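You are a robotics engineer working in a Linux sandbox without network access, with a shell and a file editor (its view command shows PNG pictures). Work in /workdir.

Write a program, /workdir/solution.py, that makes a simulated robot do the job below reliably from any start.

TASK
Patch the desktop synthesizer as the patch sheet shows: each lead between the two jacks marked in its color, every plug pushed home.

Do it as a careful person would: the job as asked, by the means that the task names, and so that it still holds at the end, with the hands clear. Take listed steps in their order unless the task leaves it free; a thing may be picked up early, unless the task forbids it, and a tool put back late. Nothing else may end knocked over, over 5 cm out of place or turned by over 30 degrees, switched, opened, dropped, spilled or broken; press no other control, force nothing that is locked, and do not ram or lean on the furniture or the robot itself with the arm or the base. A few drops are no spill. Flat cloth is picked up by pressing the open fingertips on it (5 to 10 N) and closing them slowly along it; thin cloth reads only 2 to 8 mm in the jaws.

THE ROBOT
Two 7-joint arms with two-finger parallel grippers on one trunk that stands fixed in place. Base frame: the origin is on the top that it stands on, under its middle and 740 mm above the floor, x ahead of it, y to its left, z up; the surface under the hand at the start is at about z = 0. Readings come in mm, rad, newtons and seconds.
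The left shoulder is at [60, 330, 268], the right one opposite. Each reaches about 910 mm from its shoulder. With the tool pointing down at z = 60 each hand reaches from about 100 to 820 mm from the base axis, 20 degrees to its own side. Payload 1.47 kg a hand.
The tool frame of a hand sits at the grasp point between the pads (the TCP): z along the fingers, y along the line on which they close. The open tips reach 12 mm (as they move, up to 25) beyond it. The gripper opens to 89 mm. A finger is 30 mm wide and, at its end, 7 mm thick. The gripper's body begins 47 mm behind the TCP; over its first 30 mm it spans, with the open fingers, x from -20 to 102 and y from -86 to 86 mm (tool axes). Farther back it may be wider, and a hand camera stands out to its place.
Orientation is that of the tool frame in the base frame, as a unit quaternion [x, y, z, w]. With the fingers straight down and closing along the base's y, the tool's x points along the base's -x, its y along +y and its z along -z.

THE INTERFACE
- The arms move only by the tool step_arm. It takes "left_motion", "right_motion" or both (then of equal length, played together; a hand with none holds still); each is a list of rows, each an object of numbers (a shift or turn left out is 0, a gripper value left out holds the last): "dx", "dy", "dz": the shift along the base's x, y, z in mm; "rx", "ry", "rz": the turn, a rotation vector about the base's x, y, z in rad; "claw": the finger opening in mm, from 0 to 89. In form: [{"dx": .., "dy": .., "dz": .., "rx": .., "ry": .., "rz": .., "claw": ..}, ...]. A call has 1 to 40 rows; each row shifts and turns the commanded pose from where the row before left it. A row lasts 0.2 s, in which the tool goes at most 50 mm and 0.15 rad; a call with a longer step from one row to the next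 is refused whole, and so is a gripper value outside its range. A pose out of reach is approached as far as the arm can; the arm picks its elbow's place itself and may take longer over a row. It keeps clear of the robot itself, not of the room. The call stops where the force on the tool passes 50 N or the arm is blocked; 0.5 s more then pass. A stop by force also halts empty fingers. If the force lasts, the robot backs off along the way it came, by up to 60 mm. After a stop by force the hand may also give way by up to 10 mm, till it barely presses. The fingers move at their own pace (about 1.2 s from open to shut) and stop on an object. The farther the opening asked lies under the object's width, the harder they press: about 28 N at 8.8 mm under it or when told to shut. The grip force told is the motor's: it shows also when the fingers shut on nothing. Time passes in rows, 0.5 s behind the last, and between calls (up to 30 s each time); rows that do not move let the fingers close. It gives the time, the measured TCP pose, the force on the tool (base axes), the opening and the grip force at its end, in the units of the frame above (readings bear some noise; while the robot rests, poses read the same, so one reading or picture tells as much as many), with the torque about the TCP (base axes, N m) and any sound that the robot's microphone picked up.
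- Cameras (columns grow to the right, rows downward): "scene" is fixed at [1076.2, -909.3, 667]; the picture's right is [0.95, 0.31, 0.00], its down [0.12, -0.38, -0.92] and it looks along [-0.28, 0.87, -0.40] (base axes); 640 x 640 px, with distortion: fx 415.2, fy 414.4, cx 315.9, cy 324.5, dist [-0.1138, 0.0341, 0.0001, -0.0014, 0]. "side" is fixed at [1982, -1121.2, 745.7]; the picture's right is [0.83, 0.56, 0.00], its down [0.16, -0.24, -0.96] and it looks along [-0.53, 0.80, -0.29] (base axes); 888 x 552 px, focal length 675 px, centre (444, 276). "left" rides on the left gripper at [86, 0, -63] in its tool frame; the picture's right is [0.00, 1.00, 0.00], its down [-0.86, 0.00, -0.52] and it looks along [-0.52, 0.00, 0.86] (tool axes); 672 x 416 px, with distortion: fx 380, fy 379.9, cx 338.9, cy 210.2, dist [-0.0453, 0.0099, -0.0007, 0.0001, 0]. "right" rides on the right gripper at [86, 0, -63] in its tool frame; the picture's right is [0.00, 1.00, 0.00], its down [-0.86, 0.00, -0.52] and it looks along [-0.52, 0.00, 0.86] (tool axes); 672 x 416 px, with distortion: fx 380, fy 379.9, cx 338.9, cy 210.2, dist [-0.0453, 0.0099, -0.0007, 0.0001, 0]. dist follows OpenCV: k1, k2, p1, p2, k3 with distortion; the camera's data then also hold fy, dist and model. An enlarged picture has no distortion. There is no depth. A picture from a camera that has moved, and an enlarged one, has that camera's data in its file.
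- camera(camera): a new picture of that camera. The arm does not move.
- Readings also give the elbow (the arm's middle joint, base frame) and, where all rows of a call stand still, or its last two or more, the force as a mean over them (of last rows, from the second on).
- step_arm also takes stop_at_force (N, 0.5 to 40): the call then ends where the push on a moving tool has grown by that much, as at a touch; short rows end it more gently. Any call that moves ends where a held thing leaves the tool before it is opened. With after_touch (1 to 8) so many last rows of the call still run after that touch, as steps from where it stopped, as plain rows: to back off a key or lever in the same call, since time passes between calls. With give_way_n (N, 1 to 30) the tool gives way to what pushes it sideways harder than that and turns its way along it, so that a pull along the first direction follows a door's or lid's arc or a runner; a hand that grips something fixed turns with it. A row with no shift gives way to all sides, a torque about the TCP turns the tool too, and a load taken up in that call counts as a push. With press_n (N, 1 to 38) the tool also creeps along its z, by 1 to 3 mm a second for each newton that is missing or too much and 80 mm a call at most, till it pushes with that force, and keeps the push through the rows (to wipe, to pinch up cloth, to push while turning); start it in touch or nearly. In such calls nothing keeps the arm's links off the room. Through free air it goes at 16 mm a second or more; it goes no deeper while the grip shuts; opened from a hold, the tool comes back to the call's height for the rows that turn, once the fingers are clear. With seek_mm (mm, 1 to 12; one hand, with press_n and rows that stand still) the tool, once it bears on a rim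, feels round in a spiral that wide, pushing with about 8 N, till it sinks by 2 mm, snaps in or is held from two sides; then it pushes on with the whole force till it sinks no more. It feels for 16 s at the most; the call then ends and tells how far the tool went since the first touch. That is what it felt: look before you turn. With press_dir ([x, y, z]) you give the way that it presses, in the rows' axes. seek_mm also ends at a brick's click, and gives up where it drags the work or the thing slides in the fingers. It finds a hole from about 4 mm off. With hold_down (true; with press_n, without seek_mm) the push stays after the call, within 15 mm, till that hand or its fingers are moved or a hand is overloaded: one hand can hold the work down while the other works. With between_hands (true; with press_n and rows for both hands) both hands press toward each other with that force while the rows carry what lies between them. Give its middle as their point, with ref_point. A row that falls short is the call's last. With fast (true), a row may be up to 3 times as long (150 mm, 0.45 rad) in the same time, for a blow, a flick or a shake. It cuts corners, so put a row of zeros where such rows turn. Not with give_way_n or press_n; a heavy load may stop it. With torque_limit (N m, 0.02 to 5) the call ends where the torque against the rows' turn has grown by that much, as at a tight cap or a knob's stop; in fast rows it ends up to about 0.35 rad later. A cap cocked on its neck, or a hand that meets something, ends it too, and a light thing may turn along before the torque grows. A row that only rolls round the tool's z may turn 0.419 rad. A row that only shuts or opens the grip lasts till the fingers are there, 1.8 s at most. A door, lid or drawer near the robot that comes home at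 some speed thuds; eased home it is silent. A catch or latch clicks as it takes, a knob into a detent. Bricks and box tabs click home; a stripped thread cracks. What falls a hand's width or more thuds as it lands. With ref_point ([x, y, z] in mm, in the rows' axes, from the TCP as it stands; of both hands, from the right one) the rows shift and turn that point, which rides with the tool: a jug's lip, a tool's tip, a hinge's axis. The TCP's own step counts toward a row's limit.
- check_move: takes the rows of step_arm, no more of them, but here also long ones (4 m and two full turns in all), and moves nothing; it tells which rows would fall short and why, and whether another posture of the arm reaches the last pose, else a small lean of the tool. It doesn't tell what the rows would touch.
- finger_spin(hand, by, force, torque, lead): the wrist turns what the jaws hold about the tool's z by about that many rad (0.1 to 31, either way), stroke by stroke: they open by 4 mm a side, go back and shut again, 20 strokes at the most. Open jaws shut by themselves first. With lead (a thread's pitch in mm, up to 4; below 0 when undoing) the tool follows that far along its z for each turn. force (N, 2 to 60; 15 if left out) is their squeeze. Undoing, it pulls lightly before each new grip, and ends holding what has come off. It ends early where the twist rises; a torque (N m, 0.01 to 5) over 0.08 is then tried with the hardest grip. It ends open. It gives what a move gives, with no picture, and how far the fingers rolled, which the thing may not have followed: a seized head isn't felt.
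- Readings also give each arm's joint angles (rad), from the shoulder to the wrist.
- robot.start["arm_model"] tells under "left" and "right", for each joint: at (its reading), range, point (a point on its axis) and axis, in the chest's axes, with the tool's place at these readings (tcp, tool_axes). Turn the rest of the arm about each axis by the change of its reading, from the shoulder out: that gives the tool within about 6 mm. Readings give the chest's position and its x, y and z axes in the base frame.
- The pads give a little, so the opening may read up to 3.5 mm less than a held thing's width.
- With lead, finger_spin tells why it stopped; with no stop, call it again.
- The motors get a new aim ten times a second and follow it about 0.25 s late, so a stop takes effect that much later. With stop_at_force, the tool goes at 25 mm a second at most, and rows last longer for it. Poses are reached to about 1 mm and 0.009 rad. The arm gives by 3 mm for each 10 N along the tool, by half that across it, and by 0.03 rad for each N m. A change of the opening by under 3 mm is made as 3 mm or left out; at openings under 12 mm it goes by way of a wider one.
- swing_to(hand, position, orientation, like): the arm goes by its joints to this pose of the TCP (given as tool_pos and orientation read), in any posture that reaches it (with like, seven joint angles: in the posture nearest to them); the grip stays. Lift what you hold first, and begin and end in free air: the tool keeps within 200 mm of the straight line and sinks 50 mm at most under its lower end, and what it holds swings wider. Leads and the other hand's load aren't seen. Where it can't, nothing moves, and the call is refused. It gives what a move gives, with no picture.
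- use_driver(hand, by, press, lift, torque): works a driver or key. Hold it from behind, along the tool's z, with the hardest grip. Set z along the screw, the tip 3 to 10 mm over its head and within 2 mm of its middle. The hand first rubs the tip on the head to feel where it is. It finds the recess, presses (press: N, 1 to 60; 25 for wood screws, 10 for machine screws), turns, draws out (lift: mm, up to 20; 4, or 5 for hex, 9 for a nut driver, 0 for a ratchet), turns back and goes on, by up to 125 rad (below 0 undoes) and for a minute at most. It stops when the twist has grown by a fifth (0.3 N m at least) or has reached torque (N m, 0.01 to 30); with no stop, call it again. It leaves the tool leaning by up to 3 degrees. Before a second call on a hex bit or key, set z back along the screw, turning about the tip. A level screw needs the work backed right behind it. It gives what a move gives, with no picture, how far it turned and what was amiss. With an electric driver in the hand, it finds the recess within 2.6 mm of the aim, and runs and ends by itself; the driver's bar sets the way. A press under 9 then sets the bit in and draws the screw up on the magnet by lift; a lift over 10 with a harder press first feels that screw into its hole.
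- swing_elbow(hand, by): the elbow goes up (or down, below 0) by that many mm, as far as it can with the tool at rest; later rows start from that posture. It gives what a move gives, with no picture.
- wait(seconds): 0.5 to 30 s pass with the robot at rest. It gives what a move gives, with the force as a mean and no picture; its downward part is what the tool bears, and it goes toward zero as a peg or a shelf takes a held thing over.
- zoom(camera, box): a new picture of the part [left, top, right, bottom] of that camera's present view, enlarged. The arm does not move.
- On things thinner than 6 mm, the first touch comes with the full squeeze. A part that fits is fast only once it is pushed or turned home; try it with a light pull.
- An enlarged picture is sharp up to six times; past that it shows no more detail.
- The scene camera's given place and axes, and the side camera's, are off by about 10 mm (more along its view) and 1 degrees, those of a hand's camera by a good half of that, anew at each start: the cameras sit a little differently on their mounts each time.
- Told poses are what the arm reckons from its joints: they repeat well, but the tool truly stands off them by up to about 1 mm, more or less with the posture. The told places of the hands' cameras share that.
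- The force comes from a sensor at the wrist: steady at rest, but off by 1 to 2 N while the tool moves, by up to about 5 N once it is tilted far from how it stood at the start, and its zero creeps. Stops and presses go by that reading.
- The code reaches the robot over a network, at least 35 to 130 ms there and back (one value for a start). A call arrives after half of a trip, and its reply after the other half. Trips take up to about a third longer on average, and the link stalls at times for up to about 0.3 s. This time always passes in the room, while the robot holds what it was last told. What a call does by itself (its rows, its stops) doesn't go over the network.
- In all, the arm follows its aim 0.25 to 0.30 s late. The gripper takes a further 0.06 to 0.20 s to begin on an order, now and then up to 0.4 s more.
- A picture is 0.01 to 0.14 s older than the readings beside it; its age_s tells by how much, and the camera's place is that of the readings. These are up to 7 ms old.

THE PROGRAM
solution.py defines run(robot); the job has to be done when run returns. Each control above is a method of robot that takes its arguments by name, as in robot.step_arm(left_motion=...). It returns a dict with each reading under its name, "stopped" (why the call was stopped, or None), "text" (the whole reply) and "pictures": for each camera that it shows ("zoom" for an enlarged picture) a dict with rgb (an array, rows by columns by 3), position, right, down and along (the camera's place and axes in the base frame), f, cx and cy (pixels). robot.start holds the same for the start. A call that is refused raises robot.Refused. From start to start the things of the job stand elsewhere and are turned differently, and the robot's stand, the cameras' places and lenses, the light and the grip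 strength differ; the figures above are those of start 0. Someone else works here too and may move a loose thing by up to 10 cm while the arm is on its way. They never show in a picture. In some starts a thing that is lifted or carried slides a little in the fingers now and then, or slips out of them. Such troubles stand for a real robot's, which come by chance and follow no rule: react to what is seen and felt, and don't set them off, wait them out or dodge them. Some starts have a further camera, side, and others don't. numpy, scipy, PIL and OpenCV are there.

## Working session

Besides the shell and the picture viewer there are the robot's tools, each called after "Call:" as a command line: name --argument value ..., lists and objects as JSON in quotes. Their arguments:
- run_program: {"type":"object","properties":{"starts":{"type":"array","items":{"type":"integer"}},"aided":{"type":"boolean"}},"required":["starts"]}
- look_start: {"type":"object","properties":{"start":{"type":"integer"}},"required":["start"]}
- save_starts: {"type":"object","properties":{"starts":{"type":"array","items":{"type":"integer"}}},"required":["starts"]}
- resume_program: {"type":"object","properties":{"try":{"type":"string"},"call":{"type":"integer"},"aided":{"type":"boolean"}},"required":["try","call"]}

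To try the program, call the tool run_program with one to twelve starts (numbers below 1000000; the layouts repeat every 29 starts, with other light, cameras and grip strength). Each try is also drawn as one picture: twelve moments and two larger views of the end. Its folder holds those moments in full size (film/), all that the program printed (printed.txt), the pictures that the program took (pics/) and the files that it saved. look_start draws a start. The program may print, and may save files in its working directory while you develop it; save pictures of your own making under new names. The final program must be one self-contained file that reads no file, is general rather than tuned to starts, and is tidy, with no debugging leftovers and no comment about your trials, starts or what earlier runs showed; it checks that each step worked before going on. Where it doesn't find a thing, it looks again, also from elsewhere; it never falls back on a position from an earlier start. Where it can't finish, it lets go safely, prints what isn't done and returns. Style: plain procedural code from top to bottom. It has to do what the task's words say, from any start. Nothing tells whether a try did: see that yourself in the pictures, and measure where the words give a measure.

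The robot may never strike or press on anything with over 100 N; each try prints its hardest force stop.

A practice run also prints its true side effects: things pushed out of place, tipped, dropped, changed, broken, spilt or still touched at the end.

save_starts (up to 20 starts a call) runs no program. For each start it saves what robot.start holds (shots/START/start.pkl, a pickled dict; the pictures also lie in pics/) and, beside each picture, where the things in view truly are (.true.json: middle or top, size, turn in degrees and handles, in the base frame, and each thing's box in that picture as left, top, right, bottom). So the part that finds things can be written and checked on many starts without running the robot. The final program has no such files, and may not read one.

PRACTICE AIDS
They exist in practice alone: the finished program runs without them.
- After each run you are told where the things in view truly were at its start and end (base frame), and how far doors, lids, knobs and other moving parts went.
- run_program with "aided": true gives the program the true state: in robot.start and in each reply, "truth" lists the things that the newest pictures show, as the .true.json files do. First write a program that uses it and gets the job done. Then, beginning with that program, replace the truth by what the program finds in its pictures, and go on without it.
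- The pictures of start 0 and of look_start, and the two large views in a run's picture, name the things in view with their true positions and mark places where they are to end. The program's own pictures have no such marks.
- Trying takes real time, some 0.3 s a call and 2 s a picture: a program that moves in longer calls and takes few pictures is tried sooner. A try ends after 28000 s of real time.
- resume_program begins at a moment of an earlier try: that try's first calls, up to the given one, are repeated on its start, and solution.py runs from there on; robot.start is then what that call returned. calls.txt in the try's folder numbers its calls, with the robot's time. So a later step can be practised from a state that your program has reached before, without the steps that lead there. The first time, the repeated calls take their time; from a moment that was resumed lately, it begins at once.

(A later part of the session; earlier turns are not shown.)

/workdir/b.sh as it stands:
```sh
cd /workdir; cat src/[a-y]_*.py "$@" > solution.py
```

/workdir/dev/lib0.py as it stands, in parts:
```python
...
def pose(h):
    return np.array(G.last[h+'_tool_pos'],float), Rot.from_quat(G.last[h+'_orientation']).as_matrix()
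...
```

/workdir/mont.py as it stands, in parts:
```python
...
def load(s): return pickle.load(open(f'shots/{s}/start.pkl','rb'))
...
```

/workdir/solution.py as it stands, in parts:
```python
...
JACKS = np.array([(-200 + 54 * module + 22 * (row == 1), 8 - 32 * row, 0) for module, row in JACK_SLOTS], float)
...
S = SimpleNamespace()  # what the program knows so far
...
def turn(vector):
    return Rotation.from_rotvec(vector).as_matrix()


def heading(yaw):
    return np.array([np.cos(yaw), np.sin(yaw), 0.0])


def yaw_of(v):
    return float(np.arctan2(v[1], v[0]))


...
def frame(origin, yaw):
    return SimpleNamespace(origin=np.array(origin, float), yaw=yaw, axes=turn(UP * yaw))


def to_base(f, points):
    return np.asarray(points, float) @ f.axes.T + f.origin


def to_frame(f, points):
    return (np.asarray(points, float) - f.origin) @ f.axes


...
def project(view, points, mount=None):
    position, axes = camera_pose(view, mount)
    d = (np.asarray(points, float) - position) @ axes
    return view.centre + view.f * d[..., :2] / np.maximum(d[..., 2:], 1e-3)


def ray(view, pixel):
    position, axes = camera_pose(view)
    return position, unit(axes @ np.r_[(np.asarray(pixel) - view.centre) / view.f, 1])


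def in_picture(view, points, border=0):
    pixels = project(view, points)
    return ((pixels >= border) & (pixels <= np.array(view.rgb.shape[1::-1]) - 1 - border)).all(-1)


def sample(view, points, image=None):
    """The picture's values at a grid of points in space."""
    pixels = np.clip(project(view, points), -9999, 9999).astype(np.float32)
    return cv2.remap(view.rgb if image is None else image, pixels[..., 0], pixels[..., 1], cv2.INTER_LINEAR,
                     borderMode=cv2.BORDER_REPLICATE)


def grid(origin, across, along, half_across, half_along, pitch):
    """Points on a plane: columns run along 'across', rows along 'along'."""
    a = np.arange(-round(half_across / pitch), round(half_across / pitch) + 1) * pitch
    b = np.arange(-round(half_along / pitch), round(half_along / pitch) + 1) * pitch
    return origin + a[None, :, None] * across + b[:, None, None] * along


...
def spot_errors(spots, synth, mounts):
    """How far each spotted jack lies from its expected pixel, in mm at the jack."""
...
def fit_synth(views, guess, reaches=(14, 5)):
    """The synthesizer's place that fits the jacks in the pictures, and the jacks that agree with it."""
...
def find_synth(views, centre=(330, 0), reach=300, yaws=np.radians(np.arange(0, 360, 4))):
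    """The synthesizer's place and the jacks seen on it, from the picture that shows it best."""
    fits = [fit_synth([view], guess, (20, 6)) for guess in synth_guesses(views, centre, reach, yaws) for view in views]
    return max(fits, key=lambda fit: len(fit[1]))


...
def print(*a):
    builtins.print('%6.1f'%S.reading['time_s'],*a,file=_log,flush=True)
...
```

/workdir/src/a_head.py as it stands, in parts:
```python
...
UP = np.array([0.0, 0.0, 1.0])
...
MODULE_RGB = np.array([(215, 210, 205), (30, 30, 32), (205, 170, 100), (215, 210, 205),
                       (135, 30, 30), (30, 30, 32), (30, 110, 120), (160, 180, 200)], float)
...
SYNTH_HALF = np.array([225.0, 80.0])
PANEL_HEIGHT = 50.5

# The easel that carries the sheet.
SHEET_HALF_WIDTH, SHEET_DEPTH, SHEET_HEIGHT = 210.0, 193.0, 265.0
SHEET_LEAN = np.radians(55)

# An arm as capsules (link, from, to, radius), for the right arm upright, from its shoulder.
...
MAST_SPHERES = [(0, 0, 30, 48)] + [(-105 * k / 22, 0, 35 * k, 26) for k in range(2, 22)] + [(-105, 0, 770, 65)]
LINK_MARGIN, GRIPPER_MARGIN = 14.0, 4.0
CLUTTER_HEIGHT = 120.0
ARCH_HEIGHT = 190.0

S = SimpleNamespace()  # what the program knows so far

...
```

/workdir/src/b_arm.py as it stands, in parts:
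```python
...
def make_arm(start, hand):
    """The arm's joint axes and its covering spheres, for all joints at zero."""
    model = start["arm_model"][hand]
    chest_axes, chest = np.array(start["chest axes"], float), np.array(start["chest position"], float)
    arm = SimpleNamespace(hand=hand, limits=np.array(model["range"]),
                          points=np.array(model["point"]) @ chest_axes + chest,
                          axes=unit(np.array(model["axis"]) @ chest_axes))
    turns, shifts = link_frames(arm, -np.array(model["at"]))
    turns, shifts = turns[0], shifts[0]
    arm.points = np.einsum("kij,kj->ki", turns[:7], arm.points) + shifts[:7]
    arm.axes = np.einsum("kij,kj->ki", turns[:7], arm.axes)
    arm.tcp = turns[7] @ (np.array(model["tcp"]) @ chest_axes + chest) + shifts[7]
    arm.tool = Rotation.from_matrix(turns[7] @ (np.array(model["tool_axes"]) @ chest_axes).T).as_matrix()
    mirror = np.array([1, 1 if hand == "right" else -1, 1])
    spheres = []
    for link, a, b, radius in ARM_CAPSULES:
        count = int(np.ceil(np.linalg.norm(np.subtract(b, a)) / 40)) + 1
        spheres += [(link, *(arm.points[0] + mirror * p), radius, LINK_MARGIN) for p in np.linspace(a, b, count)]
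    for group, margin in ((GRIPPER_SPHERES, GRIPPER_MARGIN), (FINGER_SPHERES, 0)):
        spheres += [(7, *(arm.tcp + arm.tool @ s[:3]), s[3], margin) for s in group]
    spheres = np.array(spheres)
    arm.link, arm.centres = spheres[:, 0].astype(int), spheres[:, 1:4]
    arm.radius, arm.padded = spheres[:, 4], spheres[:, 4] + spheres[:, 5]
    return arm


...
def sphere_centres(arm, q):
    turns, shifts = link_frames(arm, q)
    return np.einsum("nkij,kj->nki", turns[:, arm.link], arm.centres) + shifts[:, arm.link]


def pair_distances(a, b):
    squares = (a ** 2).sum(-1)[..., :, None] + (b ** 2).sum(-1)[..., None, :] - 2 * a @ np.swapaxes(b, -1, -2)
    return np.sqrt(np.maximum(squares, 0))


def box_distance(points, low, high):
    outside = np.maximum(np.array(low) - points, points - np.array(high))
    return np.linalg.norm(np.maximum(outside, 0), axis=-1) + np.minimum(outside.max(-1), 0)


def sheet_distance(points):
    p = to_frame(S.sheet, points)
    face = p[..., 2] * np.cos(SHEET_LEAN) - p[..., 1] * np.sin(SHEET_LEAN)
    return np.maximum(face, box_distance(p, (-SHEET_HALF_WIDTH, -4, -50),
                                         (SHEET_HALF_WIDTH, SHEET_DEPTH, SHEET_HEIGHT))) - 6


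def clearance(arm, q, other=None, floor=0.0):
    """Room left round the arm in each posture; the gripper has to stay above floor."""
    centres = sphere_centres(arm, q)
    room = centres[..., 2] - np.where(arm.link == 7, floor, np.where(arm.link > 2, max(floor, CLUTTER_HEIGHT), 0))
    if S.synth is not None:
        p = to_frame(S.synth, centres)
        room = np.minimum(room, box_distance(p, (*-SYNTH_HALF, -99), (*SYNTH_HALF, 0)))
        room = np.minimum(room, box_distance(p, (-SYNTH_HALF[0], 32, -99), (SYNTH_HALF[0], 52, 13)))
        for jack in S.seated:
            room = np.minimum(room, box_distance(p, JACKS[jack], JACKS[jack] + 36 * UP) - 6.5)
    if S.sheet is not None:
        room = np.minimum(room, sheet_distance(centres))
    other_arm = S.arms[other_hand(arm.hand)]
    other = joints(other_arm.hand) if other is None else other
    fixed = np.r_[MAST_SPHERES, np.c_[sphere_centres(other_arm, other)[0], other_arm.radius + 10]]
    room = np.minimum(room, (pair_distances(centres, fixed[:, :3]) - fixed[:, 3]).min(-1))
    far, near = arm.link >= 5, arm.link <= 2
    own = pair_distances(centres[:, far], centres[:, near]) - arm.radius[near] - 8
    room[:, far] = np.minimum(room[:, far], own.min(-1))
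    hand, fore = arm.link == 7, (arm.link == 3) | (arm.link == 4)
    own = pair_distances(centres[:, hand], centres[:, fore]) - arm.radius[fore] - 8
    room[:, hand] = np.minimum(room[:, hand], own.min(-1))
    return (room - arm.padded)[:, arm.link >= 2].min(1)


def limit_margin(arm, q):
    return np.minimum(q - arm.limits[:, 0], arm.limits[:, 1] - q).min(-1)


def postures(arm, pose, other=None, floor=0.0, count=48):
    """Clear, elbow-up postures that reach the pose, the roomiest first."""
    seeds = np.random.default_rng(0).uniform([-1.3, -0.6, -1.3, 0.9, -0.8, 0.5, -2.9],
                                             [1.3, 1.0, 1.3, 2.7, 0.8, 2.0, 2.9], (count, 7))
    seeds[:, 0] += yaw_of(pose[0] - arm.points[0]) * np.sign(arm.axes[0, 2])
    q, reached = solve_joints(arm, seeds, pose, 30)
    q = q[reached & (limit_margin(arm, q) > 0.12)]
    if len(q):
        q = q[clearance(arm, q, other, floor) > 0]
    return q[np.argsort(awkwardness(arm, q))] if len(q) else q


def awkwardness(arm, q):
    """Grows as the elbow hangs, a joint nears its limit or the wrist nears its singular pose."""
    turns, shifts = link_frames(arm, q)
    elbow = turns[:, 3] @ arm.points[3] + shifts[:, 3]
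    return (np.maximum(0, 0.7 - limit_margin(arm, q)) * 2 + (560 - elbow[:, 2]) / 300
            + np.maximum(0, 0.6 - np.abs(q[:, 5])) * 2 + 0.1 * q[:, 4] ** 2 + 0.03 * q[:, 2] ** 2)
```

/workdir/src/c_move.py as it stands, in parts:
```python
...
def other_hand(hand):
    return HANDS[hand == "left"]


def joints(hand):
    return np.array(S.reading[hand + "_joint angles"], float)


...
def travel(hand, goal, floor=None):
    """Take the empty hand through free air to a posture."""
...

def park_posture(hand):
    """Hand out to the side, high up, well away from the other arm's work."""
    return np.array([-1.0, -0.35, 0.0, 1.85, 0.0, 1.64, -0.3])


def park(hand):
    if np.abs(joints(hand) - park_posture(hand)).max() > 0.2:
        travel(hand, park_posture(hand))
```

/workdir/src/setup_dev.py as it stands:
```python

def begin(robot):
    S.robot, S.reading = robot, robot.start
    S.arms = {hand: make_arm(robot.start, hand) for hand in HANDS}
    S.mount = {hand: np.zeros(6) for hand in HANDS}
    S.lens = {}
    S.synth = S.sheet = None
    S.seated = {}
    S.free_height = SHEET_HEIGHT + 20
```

View /workdir/tmp/m.png

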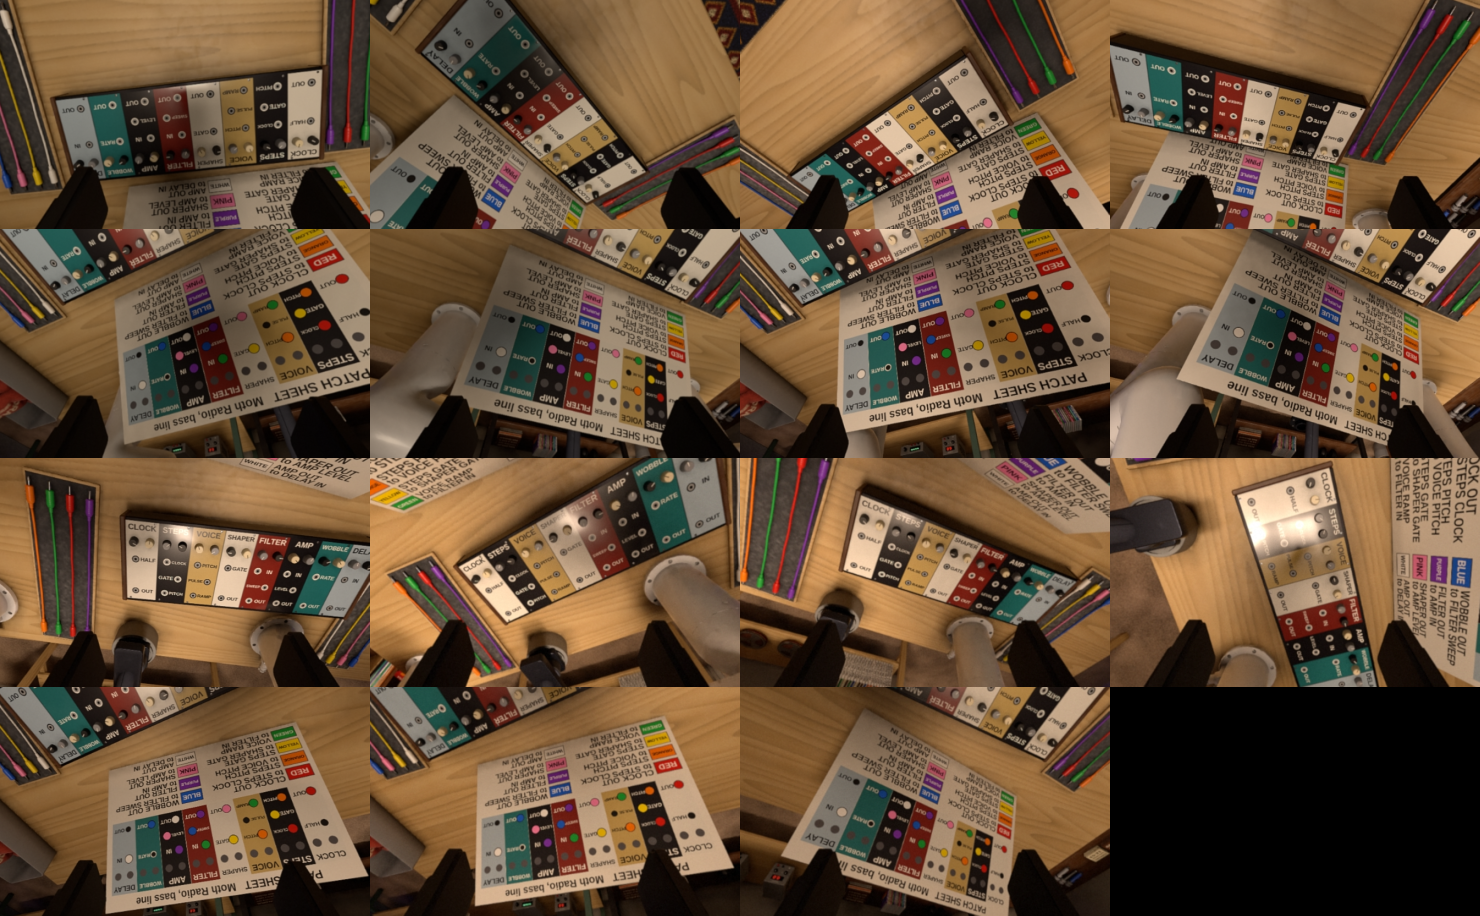

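```bash
cd /workdir; ./b.sh src/setup_dev.py; cat > tmp/t4.py <<'EOF'
import sys; sys.path.insert(0,'/workdir')
import pickle,time,glob,numpy as np
import solution as m
from scipy.optimize import least_squares
np.set_printoptions(precision=2,suppress=True,linewidth=170)
class R: pass
for d in sorted(glob.glob('/workdir/runs/015_*')):
    s=int(d.split('start')[1]); r=R(); r.start=pickle.load(open(f'/workdir/shots/{s}/start.pkl','rb')); m.begin(r)
    V=pickle.load(open(d+'/survey.pkl','rb')); cal,sh,m.S.synth,m.S.mount=pickle.load(open(d+'/cal.pkl','rb'))
    print('start',s)
    views=cal+V+sh
    for v in views:
        f,sp=m.fit_synth([v],m.S.synth)
        e=m.spot_errors(sp,f,m.S.mount)
        if s in(0,14): print(v.hand,len(sp),f.origin-m.S.synth.origin,'%.2f'%np.degrees(f.yaw-m.S.synth.yaw),e.std(0) if len(e) else '',v.told[0].round())
    spots=[sp for v in cal+V for sp in m.fit_synth([v],m.S.synth)[1]]
    first=m.S.synth
    for mode in (0,1,2):
        def mis(x):
            sc=[1,1,1,.002,.002,.002]; M=dict(left=x[4:10]*sc,right=x[10:16]*sc); F=dict(left=x[16],right=x[17])
            f=m.frame(first.origin+x[:3],first.yaw+x[3]/200)
            if mode==2: f.axes=m.turn([x[18]/200,x[19]/200,0])@f.axes
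            out=[]
            for v,j,px in spots:
                P=m.to_base(f,m.JACKS[j]); p=m.project(v,P,M[v.hand])
                if mode: p=v.centre+(p-v.centre)*(1+F[v.hand]/100)
                out.append((p-px)*np.linalg.norm(P-v.told[0])/v.f)
            return np.r_[np.ravel(out),x[4:]/40]
        fit=least_squares(mis,np.zeros(20),loss='soft_l1',f_scale=.4)
        print(mode,first.origin+fit.x[:3],fit.x[3:],'%.3f'%np.sqrt((fit.fun**2).mean()))
EOF
python3 tmp/t4.py
```

```text
start 0
left 16 [-0.93  0.51  0.  ] -0.01 [0.13 0.34] [362. -62. 384.]
left 20 [-0.8   0.72  0.  ] 0.13 [0.25 0.42] [543. -86. 381.]
left 20 [0.31 0.15 0.  ] 0.03 [0.13 0.08] [516.  97. 400.]
left 20 [-0.45  0.48  0.  ] 0.02 [0.16 0.28] [547. 248. 384.]
right 19 [ 0.43 -0.4   0.  ] -0.03 [0.06 0.12] [ 570. -102.  384.]
right 20 [ 0.06 -0.08  0.  ] 0.02 [0.21 0.09] [644.  64. 381.]
right 13 [-0.08 -0.03  0.  ] 0.00 [0.09 0.15] [462.  89. 400.]
right 16 [ 0.25 -0.28  0.  ] -0.02 [0.22 0.24] [326. 161. 384.]
left 19 [-0.   -0.03  0.  ] 0.09 [0.28 0.12] [320. 200. 651.]
right 20 [-0.03  0.06  0.  ] 0.04 [0.38 0.39] [ 321. -200.  650.]
left 3 [-1.5   2.48  0.  ] 0.04 [0.06 0.05] [404.  14. 450.]
left 3 [-1.43  3.47  0.  ] -0.02 [0.21 0.15] [410. 204. 449.]
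right 3 [2.18 3.1  0.  ] -0.04 [0.17 0.12] [404.  15. 449.]
right 5 [1.64 2.48 0.  ] -0.04 [0.1  0.07] [411. 203. 448.]
0 [406.27 113.16  49.58] [ 0.33 -5.71 -0.75 12.96  0.32 -2.8  -5.97 -4.74 -2.23  3.28  4.    0.56 -7.72  0.    0.    0.    0.  ] 0.408
1 [406.14 113.09  49.76] [ 0.74 -6.39 -0.4  10.61  0.54 -1.86 -6.82 -6.51 -2.28  7.39  3.86  2.99 -8.31  0.6  -1.31  0.    0.  ] 0.383
2 [406.13 113.1   49.73] [ 0.74 -6.42 -0.37 10.52  0.58 -1.81 -6.81 -6.57 -2.3   7.54  3.85  3.07 -8.32  0.62 -1.35 -0.13 -0.26] 0.382
start 1
0 [ 234.95 -190.37   50.41] [-0.03 -2.17 -3.18  2.25  7.89  2.62 -3.33 -1.8   1.23 -1.35 -0.52  6.3  -4.24  0.    0.    0.    0.  ] 0.125
1 [ 234.95 -190.37   50.43] [-0.03 -2.14 -3.16  2.32  7.92  2.59 -3.32 -1.8   1.29 -1.05 -0.44  6.31 -4.24 -0.02 -0.08  0.    0.  ] 0.124
2 [ 234.97 -190.38   50.4 ] [ 0.02 -2.07 -3.33  2.3   7.68  2.5  -3.5  -1.73  1.38 -0.97 -0.34  6.22 -4.44 -0.02 -0.1   0.11  0.2 ] 0.122
start 14
left 14 [-0.46 -0.18  0.  ] 0.01 [0.11 0.16] [ 355. -132.  384.]
left 15 [-0.16  0.2   0.  ] -0.07 [0.13 0.16] [ 531. -181.  381.]
left 18 [ 0.01 -0.04  0.  ] -0.01 [0.12 0.08] [528.   4. 401.]
left 19 [0.13 0.07 0.  ] -0.02 [0.18 0.29] [579. 150. 384.]
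right 20 [-0.09 -0.08  0.  ] -0.04 [0.11 0.12] [ 542. -251.  384.]
right 20 [0.14 0.19 0.  ] -0.02 [0.05 0.06] [ 650. -105.  380.]
right 15 [ 0.05 -0.14  0.  ] -0.02 [0.11 0.13] [477. -42. 399.]
right 19 [-0.08 -0.14  0.  ] 0.02 [0.12 0.19] [358.  57. 383.]
left 20 [-0.    0.03  0.  ] -0.00 [0.14 0.08] [320. 200. 651.]
right 18 [ 0.07 -0.01  0.  ] 0.04 [0.23 0.22] [ 320. -201.  650.]
left 3 [-1.08 -0.89  0.  ] 0.03 [0.13 0.09] [ 396. -162.  450.]
left 3 [-0.49 -0.28  0.  ] 0.02 [0.03 0.03] [421.  24. 450.]
right 3 [ 0.07 -0.48  0.  ] -0.00 [0.02 0.03] [ 396. -163.  449.]
right 3 [-0.08 -0.23  0.  ] -0.02 [0.05 0.05] [421.  25. 449.]
0 [421.12 -72.66  49.8 ] [ 0.13 -0.86 -7.36  4.55  6.63  4.25 -0.91  1.59 -8.4   1.31  0.28  2.36  2.57  0.    0.    0.    0.  ] 0.189
1 [421.13 -72.67  49.71] [ 0.2  -1.33 -7.3   3.48  6.72  4.85 -0.97  1.48 -8.54  1.85  0.17  2.52  2.45  0.35 -0.12  0.    0.  ] 0.185
2 [421.15 -72.65  49.76] [ 0.21 -1.38 -7.4   3.47  6.59  4.9  -1.03  1.39 -8.59  1.97  0.08  2.66  2.55  0.31 -0.17 -0.34  0.23] 0.168
start 4
0 [236.45 112.35  49.69] [ 0.11 -1.3   2.14 -8.33 -3.56  2.32 -5.01 -3.68  1.16  7.42  3.85  1.04 -3.59  0.    0.    0.    0.  ] 0.336
1 [236.45 112.35  49.66] [ 0.1  -1.34  2.07 -8.61 -3.64  2.37 -4.99 -3.56  1.09  7.09  3.76  0.9  -3.58  0.08  0.1   0.    0.  ] 0.335
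2 [236.5  112.38  49.37] [-0.02 -1.57  2.04 -8.27 -3.55  2.63 -4.51 -3.62  0.38  6.67  2.9   0.94 -3.11  0.05  0.27 -0.25  1.03] 0.318
```

```bash
cd /workdir; cat > tmp/t5.py <<'EOF'
import sys; sys.path.insert(0,'/workdir')
import pickle,time,glob,numpy as np,cv2,itertools
import solution as m
np.set_printoptions(precision=2,suppress=True,linewidth=170)
class R: pass
for s in (14,4,1):
    d=f'/workdir/runs/015_start{s}'; r=R(); r.start=pickle.load(open(f'/workdir/shots/{s}/start.pkl','rb')); m.begin(r)
    V=pickle.load(open(d+'/survey.pkl','rb')); cal,sh,m.S.synth,m.S.mount=pickle.load(open(d+'/cal.pkl','rb'))
    sift=cv2.SIFT_create(); views=sh+V; K=[sift.detectAndCompute(cv2.resize(v.rgb,None,fx=2,fy=2),None) for v in views]; P=[]
    for i,j in itertools.combinations(range(len(views)),2):
        if np.linalg.norm(views[i].told[0]-views[j].told[0])<100: continue
        for a,b in cv2.BFMatcher().knnMatch(K[i][1],K[j][1],k=2):
            if a.distance<.7*b.distance:
                o1,d1=m.ray(views[i],(np.array(K[i][0][a.queryIdx].pt)-.75)/2); o2,d2=m.ray(views[j],(np.array(K[j][0][a.trainIdx].pt)-.75)/2)
                t=np.linalg.lstsq(np.c_[d1,-d2],o2-o1,rcond=None)[0]; p=o1+t[0]*d1
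                if np.linalg.norm(p-o2-t[1]*d2)<1.5 and m.to_frame(m.S.synth,p)[1]>100 and 20<p[2]<280: P.append(p)
    P=np.array(P); k=np.ones(len(P),bool)
    for th in (30,15,6,3,2):
        c=P[k].mean(0); n=np.linalg.svd(P[k]-c)[2][2]; n*=np.sign(n[2]); k=abs((P-c)@n)<th
    lean=np.arccos(n[2]); yaw=m.yaw_of(n)+np.pi/2
    U=m.heading(yaw); W=np.cross(n,U); o=c-W*c[2]/W[2]
    print(s,k.sum(),len(P),np.degrees(lean),np.degrees(yaw),o)
    if s==1:
        G=m.grid(o+W*160,U,-W,260,180,.4); ims=[m.sample(v,G) for v in sh]
        im=np.median(ims,0).astype(np.uint8)[...,::-1].copy()
        for a in range(-250,251,50): cv2.putText(im,str(a),(int((a+260)/.4),12),0,.4,(0,255,0)); cv2.line(im,(int((a+260)/.4),0),(int((a+260)/.4),25),(0,255,0))
        for b in range(0,341,20): cv2.putText(im,str(b),(0,int((340-b)/.4)),0,.4,(0,255,0)); cv2.line(im,(0,int((340-b)/.4)),(40,int((340-b)/.4)),(0,255,0))
        cv2.imwrite('/workdir/tmp/m.png',im); pickle.dump((o,U,W,im),open('/workdir/tmp/sheet.pkl','wb'))
EOF
python3 tmp/t5.py
```

```text
14 467 707 59.877493411328786 89.21423098166052 [270.65  -4.66   0.  ]
4 2142 2546 59.9798767661355 268.76760183241475 [397.79  85.09   0.  ]
1 1031 1101 60.136223810807 266.15332594126403 [ 393.93 -164.24    0.  ]
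```

View /workdir/tmp/m.png

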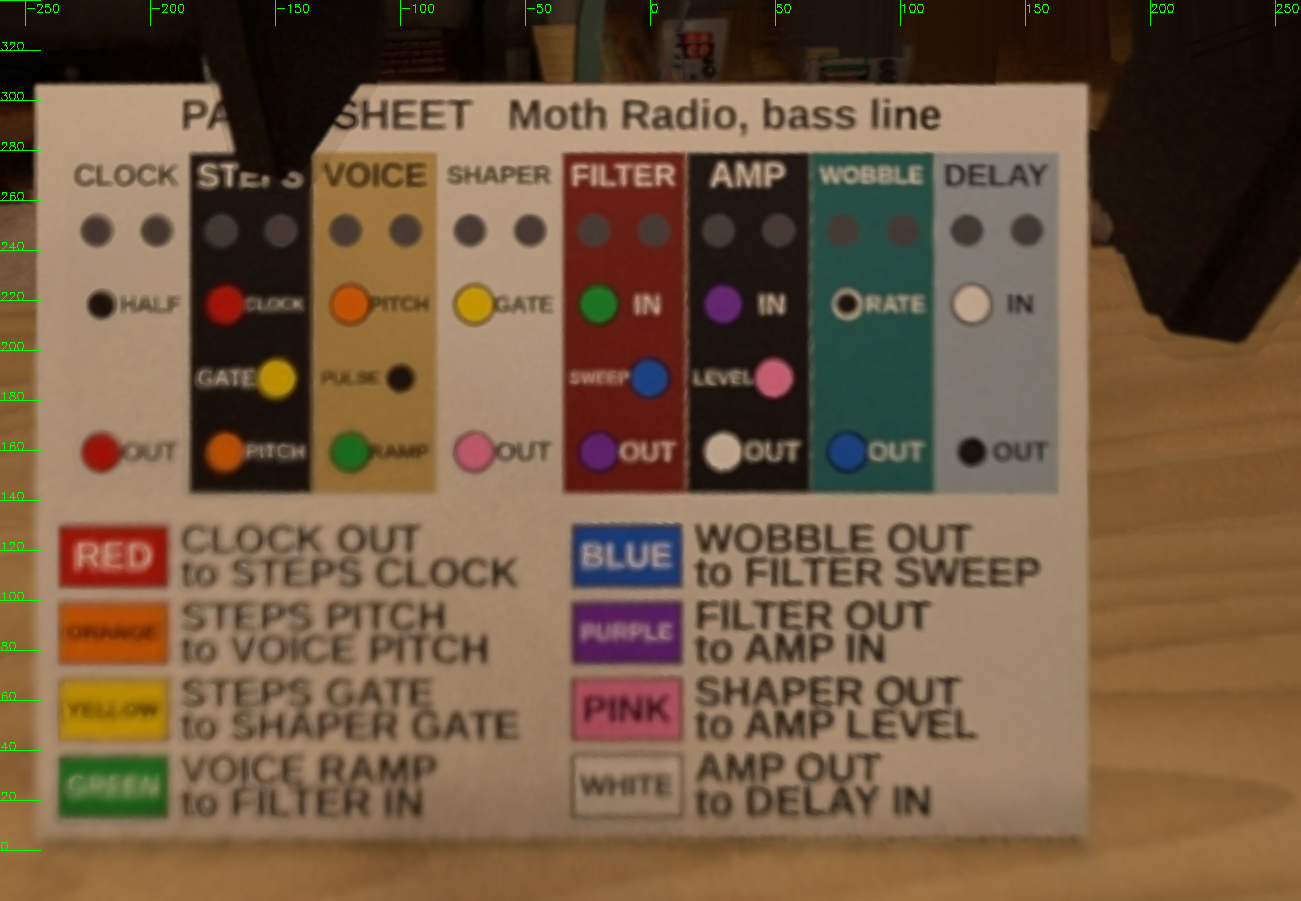

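```bash
cd /workdir; python3 - <<'EOF'
s=open('src/a_head.py').read()
s=s.replace("PANEL_HEIGHT = 50.5","PANEL_HEIGHT = 50.0")
s=s.replace('''# The easel that carries the sheet.
SHEET_HALF_WIDTH, SHEET_DEPTH, SHEET_HEIGHT = 210.0, 193.0, 265.0
SHEET_LEAN = np.radians(55)
''','''# The sheet on its easel, and where on its face the panel is drawn.
SHEET_HALF_WIDTH, SHEET_DEPTH, SHEET_HEIGHT = 210.0, 156.0, 265.0
SHEET_LEAN = np.radians(60)
DRAWING_SCALE, DRAWING_MIDDLE = 0.921, 211.0

# The colours of dots and leads, as shares of the paper's white.
COLOURS = dict(red=(0.75, 0.13, 0.07), orange=(0.95, 0.49, 0.06), yellow=(0.98, 0.87, 0.07),
               green=(0.18, 0.70, 0.24), blue=(0.14, 0.38, 0.90), purple=(0.48, 0.20, 0.72),
               pink=(0.95, 0.49, 0.72), white=(1.0, 1.0, 1.0))
UNMARKED = (0.13, 0.12, 0.10)
''')
open('src/a_head.py','w').write(s)
s=open('src/b_arm.py').read()
a=s.index("def clearance(arm"); b=s.index("def limit_margin")
s=s[:a]+'''def room_at(points):
    """Distance from points to the nearest thing that stands on the table."""
    posts = np.array(MAST_SPHERES, float)
    room = (pair_distances(points, posts[:, :3]) - posts[:, 3]).min(-1)
    if S.synth is not None:
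        p = to_frame(S.synth, points)
        room = np.minimum(room, box_distance(p, (*-SYNTH_HALF, -99), (*SYNTH_HALF, 0)))
        room = np.minimum(room, box_distance(p, (-SYNTH_HALF[0], 32, -99), (SYNTH_HALF[0], 52, 13)))
        for jack in S.seated:
            room = np.minimum(room, box_distance(p, JACKS[jack], JACKS[jack] + 32 * UP) - 6.5)
    return room if S.sheet is None else np.minimum(room, sheet_distance(points))


def clearance(arm, q, other=None, floor=0.0):
    """Room left round the arm in each posture, with the other arm as it stands or in the posture given."""
    centres = sphere_centres(arm, q)[:, arm.moving]
    link, radius = arm.link[arm.moving], arm.radius[arm.moving]
    lowest = np.select([link == 7, link > 2], [floor, max(floor, CLUTTER_HEIGHT)], 0)
    room = np.minimum(centres[..., 2] - lowest, room_at(centres))
    other_arm = S.arms[other_hand(arm.hand)]
    others = sphere_centres(other_arm, joints(other_arm.hand) if other is None else other)[0]
    room = np.minimum(room, (pair_distances(centres, others) - other_arm.radius - 10).min(-1))
    far = link >= 5
    column = pair_distances(centres[:, far], arm.centres[~arm.moving]) - arm.radius[~arm.moving]
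    room[:, far] = np.minimum(room[:, far], column.min(-1) - 8)
    for outer, inner in ((far, link <= 2), (link == 7, (link == 3) | (link == 4))):
        own = pair_distances(centres[:, outer], centres[:, inner]) - radius[inner]
        room[:, outer] = np.minimum(room[:, outer], own.min(-1) - 8)
    return (room - arm.padded[arm.moving]).min(1)


'''+s[b:]
s=s.replace('''    arm.radius, arm.padded = spheres[:, 4], spheres[:, 4] + spheres[:, 5]
''','''    arm.radius, arm.padded = spheres[:, 4], spheres[:, 4] + spheres[:, 5]
    arm.moving = (arm.link > 1) | (np.linalg.norm((arm.centres - arm.points[0])[:, :2], axis=1) > 30)
''')
s=s.replace("arm.points[0] + mirror * p), radius, LINK_MARGIN) for p in np.linspace(a, b, count)]","arm.points[0] + mirror * p), radius, margin) for p in np.linspace(a, b, count)]")
s=s.replace("        count = int(np.ceil(np.linalg.norm(np.subtract(b, a)) / 40)) + 1\n","        count = int(np.ceil(np.linalg.norm(np.subtract(b, a)) / 40)) + 1\n        margin = LINK_MARGIN if link > 2 else GRIPPER_MARGIN\n")
s=s.replace('''"""Grows as the elbow hangs, a joint nears its limit or the wrist nears its singular pose."""''','''"""Grows as the elbow hangs, the shoulder turns to the front, or a joint nears a limit or a singular pose."""''')
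s=s.replace("+ 0.1 * q[:, 4] ** 2 + 0.03 * q[:, 2] ** 2)","+ 0.1 * q[:, 4] ** 2 + 0.03 * q[:, 2] ** 2\n            + np.maximum(0, 0.3 - q[:, 0]) * 0.5)")
s=s.replace("q = q[reached & (limit_margin(arm, q) > 0.12)]","q = q[reached & (limit_margin(arm, q) > 0.12) & (q[:, 5] > 0.2)]")
open('src/b_arm.py','w').write(s)
s=open('src/c_move.py').read()
a=s.index("def park_posture"); 
s=s[:a]+'''def park(hand):
    if np.abs(joints(hand) - PARKED).max() > 0.35:
        travel(hand, PARKED)

'''
open('src/c_move.py','w').write(s)
s=open('src/a_head.py').read()
s=s.replace("ARCH_HEIGHT = 190.0\n","ARCH_HEIGHT = 190.0\nPARKED = np.array([0.8, -0.1, -1.7, 1.7, 0.1, 1.44, 0.0])  # high up and out to the arm's own side\n")
open('src/a_head.py','w').write(s)
EOF
cat > src/f_sheet.py <<'EOF'

# ---------------------------------------------------------------- reading the sheet

def sheet_slope(sheet):
    return sheet.axes @ [0, np.cos(SHEET_LEAN), np.sin(SHEET_LEAN)]


def on_sheet(sheet, across, up):
    return sheet.origin + np.multiply.outer(across, sheet.axes[:, 0]) + np.multiply.outer(up, sheet_slope(sheet))


def sheet_pattern(pitch):
    """The sheet's face without its dots and words: paper, the drawn modules and the legend's swatches."""
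    points = grid(np.array([0, 155.0, 0]), heading(0), heading(np.pi / 2), 205, 145, pitch)
    across, up = points[..., 0], points[..., 1]
    u, v = across / DRAWING_SCALE, (up - DRAWING_MIDDLE) / DRAWING_SCALE
    pattern = MODULE_RGB[np.clip((u + 216) // 54, 0, 7).astype(int)]
    pattern[(np.abs(u) > 216) | (np.abs(v) > 74)] = MODULE_RGB[0]
    pattern[(np.abs(np.abs(across + 76) - 103) < 22) & (np.abs(up - 71) < 59)] *= 0.55
    return cv2.GaussianBlur(pattern.astype(np.float32), (0, 0), 0.7)


def match_sheet(views, guess, yaws, backs, reach, pitch):
    """The best place for the sheet among the yaws and backward shifts, up to reach sideways, and its score."""
    pattern, best = sheet_pattern(pitch), (0.0, guess)
    for yaw in yaws:
        for back in backs:
            sheet = frame(to_base(guess, [0, back, 0]), guess.yaw + yaw)
            points = grid(on_sheet(sheet, 0.0, 155.0), sheet.axes[:, 0], sheet_slope(sheet), 205 + reach, 145, pitch)
            score = np.mean([np.maximum(0, cv2.matchTemplate(sample(view, points).astype(np.float32), pattern,
                                                             cv2.TM_CCOEFF_NORMED)[0]) ** 2 for view in views], 0)
            if score.max() > best[0]:
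                aside = (score.argmax() - (len(score) - 1) / 2) * pitch
                best = score.max(), frame(to_base(sheet, [aside, 0, 0]), sheet.yaw)
    return np.sqrt(best[0]), best[1]


def fit_sheet(views, guess):
    for yaw_step, back_step, pitch in ((0.04, 7, 3.0), (0.012, 2, 1.5)):
        steps = np.arange(-3, 4)
        score, guess = match_sheet(views, guess, steps * yaw_step, steps * back_step, 4 * back_step + 4, pitch)
    return score, guess


def find_sheet(views):
    """The sheet stands somewhere behind the synthesizer and faces about the same way."""
    behind = frame(S.synth.origin * [1, 1, 0], S.synth.yaw)
    _, guess = match_sheet(views, behind, np.arange(-7, 8) * 0.08, np.arange(70, 380, 14), 240, 6.0)
    return fit_sheet(views, guess)


def mean_colour(view, sheet, across, up, radius):
    return np.median(sample(view, grid(on_sheet(sheet, across, up), sheet.axes[:, 0], sheet_slope(sheet),
                                       radius, radius, 0.8)).reshape(-1, 3), 0)


def read_sheet(view, sheet):
    """The pair of jacks for each colour, or None where the dots are not all plain to see."""
    across, up = JACKS[:, 0] * DRAWING_SCALE, DRAWING_MIDDLE + JACKS[:, 1] * DRAWING_SCALE
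    if not in_picture(view, on_sheet(sheet, across, up), 6).all():
        return None
    shades = np.array([*COLOURS.values(), UNMARKED])
    patch = {}
    for jack in range(len(JACKS)):
        paper = np.max([mean_colour(view, sheet, across[jack], height, 2) for height in (136.5, 283.0)], 0)
        seen = mean_colour(view, sheet, across[jack], up[jack], 2.4) / np.maximum(paper, 1)
        gain = np.clip(shades @ seen / (shades ** 2).sum(1), 0.65, 1.4)
        misfit = np.linalg.norm(seen - gain[:, None] * shades, axis=1)
        if misfit.min() > 0.3:
            return None
        if misfit.argmin() < len(COLOURS):
            patch.setdefault(list(COLOURS)[misfit.argmin()], []).append(jack)
    return patch if patch and all(len(jacks) == 2 for jacks in patch.values()) else None

EOF
./b.sh src/setup_dev.py; cat > tmp/t6.py <<'EOF'
import sys; sys.path.insert(0,'/workdir')
import pickle,time,glob,numpy as np
import solution as m
np.set_printoptions(precision=1,suppress=True,linewidth=170)
class R: pass
for d in sorted(glob.glob('/workdir/runs/01[35]_*')):
    s=int(d.split('start')[1]); r=R(); r.start=pickle.load(open(f'/workdir/shots/{s}/start.pkl','rb')); m.begin(r)
    V=pickle.load(open(d+'/survey.pkl','rb')); m.S.synth,_=m.find_synth(V); t=time.time()
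    sc,sh=m.find_sheet(V); m.S.sheet=sh
    old=np.array([-1,-.35,0,1.85,0,1.64,-.3])
    print(s,'%.2f'%sc,sh.origin,'%.1f'%np.degrees(sh.yaw),m.to_frame(m.S.synth,sh.origin),'%.1f'%(time.time()-t),[m.clearance(m.S.arms[h],[m.joints(h),old,m.PARKED],m.PARKED) for h in m.HANDS])
    if '015' in d:
        cal,views,m.S.synth,m.S.mount=pickle.load(open(d+'/cal.pkl','rb'))
        for v in views:
            sc,f=m.fit_sheet([v],sh); p=m.read_sheet(v,f); print('    %.2f'%sc,f.origin,'%.1f'%np.degrees(f.yaw),p and {k[:2]:v for k,v in p.items()})
EOF
python3 tmp/t6.py
```

```text
1 0.57 [ 385.3 -129.     0. ] 265.2 [-51.4 169.4 -50. ] 2.8 [array([147.7, 185.7, 191.9]), array([ 76.9, 163.6, 190.4])]
12 0.60 [395.4 189.8   0. ] 271.7 [-88.5 150.  -50. ] 2.9 [array([165.4, 168.6, 192. ]), array([135.4, 185.8, 192. ])]
14 0.65 [258.8  40.4   0. ] 89.9 [ 87.9 159.5 -50. ] 3.1 [array([ 27.6, -20.3,  26.8]), array([128. ,  53.2,  83.3])]
17 0.56 [280.7 -47.1   0. ] 89.6 [  9.5 145.2 -50. ] 3.1 [array([ 96.2,  59. , 103.2]), array([ 71.4, -25.5,  41.1])]
18 0.52 [275.9  -3.8   0. ] 88.6 [-16.6 131.2 -50. ] 3.0 [array([45.5, 16.4, 69.8]), array([28.2, 15.7, 62.6])]
2 0.58 [265.7  44.8   0. ] 91.1 [126.9 127.8 -50. ] 2.8 [array([  7.5, -21.9,  28. ]), array([56.9, 54.6, 91.8])]
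20 0.63 [296.2  55.5   0. ] 92.0 [ 50.6 134.  -50. ] 2.8 [array([ 44.3, -26.8,  48.3]), array([132.6,  66.8, 121.6])]
25 0.62 [399.2  43.7   0. ] 263.9 [ 57.2 156.7 -50. ] 3.0 [array([139.7, 168.3, 191.9]), array([ 17. , 185.7, 191.9])]
27 0.54 [ 385.6 -182.1    0. ] 268.2 [ 27.  140.4 -50. ] 2.8 [array([150.7, 185.8, 192. ]), array([ 34. , 167.5, 191.9])]
3 0.63 [ 370.3 -110.7    0. ] 268.5 [-57.8 117.2 -50. ] 2.8 [array([ 69.6, 185.8, 192. ]), array([102.1, 167.1, 192. ])]
4 0.64 [399.3  52.3   0. ] 268.5 [ 38.7 172.3 -50. ] 2.9 [array([160. , 170.1, 192. ]), array([ 90.5, 185.8, 192. ])]
9 0.51 [ 395.  -196.6    0. ] 280.7 [ 30.8 147.  -50. ] 2.9 [array([108.2, 185.8, 191.9]), array([ 81.5, 168.3, 192. ])]
0 0.58 [286.7  45.7   0. ] 90.8 [-66.9 115.7 -50. ] 2.9 [array([ 48.8, -22.2,  46.3]), array([119. ,  57.6, 106.9])]
    0.66 [290.7  50.2   0. ] 90.8 None
    0.52 [290.7  50.2   0. ] 90.1 {'re': [1, 2], 'ye': [3, 8], 'or': [4, 5], 'gr': [7, 10], 'pi': [9, 14], 'bl': [11, 17], 'pu': [12, 13], 'wh': [15, 18]}
    0.60 [312.3  51.5   0. ] 84.6 {'re': [1, 2], 'ye': [3, 8], 'or': [4, 5], 'gr': [7, 10], 'pi': [9, 14], 'bl': [11, 17], 'pu': [12, 13], 'wh': [15, 18]}
    0.56 [311.9  50.2   0. ] 84.2 {'re': [1, 2], 'ye': [3, 8], 'or': [4, 5], 'gr': [7, 10], 'pi': [9, 14], 'bl': [11, 17], 'pu': [12, 13], 'wh': [15, 18]}
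1 0.64 [ 384.8 -129.3    0. ] 265.8 [-45.4 150.7 -50. ] 2.7 [array([145.5, 185.7, 191.9]), array([ 77.1, 166.4, 192. ])]
    0.66 [ 396.8 -130.2    0. ] 266.5 {'re': [1, 2], 'ye': [3, 8], 'or': [4, 5], 'gr': [7, 10], 'pi': [9, 14], 'bl': [11, 17], 'pu': [12, 13], 'wh': [15, 18]}
    0.68 [ 396.8 -130.2    0. ] 266.5 {'re': [1, 2], 'ye': [3, 8], 'or': [4, 5], 'gr': [7, 10], 'pi': [9, 14], 'bl': [11, 17], 'pu': [12, 13], 'wh': [15, 18]}
    0.69 [ 396.9 -128.7    0. ] 266.5 {'re': [1, 2], 'ye': [3, 8], 'or': [4, 5], 'gr': [7, 10], 'pi': [9, 14], 'bl': [11, 17], 'pu': [12, 13], 'wh': [15, 18]}
14 0.60 [257.5  39.    0. ] 89.9 [ 86.7 161.1 -50. ] 2.9 [array([ 27.5, -19. ,  26.6]), array([126.2,  51.9,  81.4])]
    0.60 [271.5  33.    0. ] 89.2 None
    0.64 [271.5  34.5   0. ] 89.2 {'re': [1, 2], 'ye': [3, 8], 'or': [4, 5], 'gr': [7, 10], 'pi': [9, 14], 'bl': [11, 17], 'pu': [12, 13], 'wh': [15, 18]}
    0.55 [283.9  35.3   0. ] 80.9 None
    0.60 [284.4  35.9   0. ] 87.8 None
4 0.72 [398.7  52.1   0. ] 268.5 [ 38.7 172.3 -50. ] 3.1 [array([160. , 169.9, 192. ]), array([ 89.9, 185.8, 192. ])]
    0.65 [396.7  52.2   0. ] 269.2 {'re': [1, 2], 'ye': [3, 8], 'or': [4, 5], 'gr': [7, 10], 'pi': [9, 14], 'bl': [11, 17], 'pu': [12, 13], 'wh': [15, 18]}
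    0.68 [396.7  53.7   0. ] 268.5 {'re': [1, 2], 'ye': [3, 8], 'or': [4, 5], 'gr': [7, 10], 'pi': [9, 14], 'bl': [11, 17], 'pu': [12, 13], 'wh': [15, 18]}
    0.68 [396.7  53.7   0. ] 268.5 {'re': [1, 2], 'ye': [3, 8], 'or': [4, 5], 'gr': [7, 10], 'pi': [9, 14], 'bl': [11, 17], 'pu': [12, 13], 'wh': [15, 18]}
    0.66 [398.7  53.6   0. ] 268.5 {'re': [1, 2], 'ye': [3, 8], 'or': [4, 5], 'gr': [7, 10], 'pi': [9, 14], 'bl': [11, 17], 'pu': [12, 13], 'wh': [15, 18]}
```

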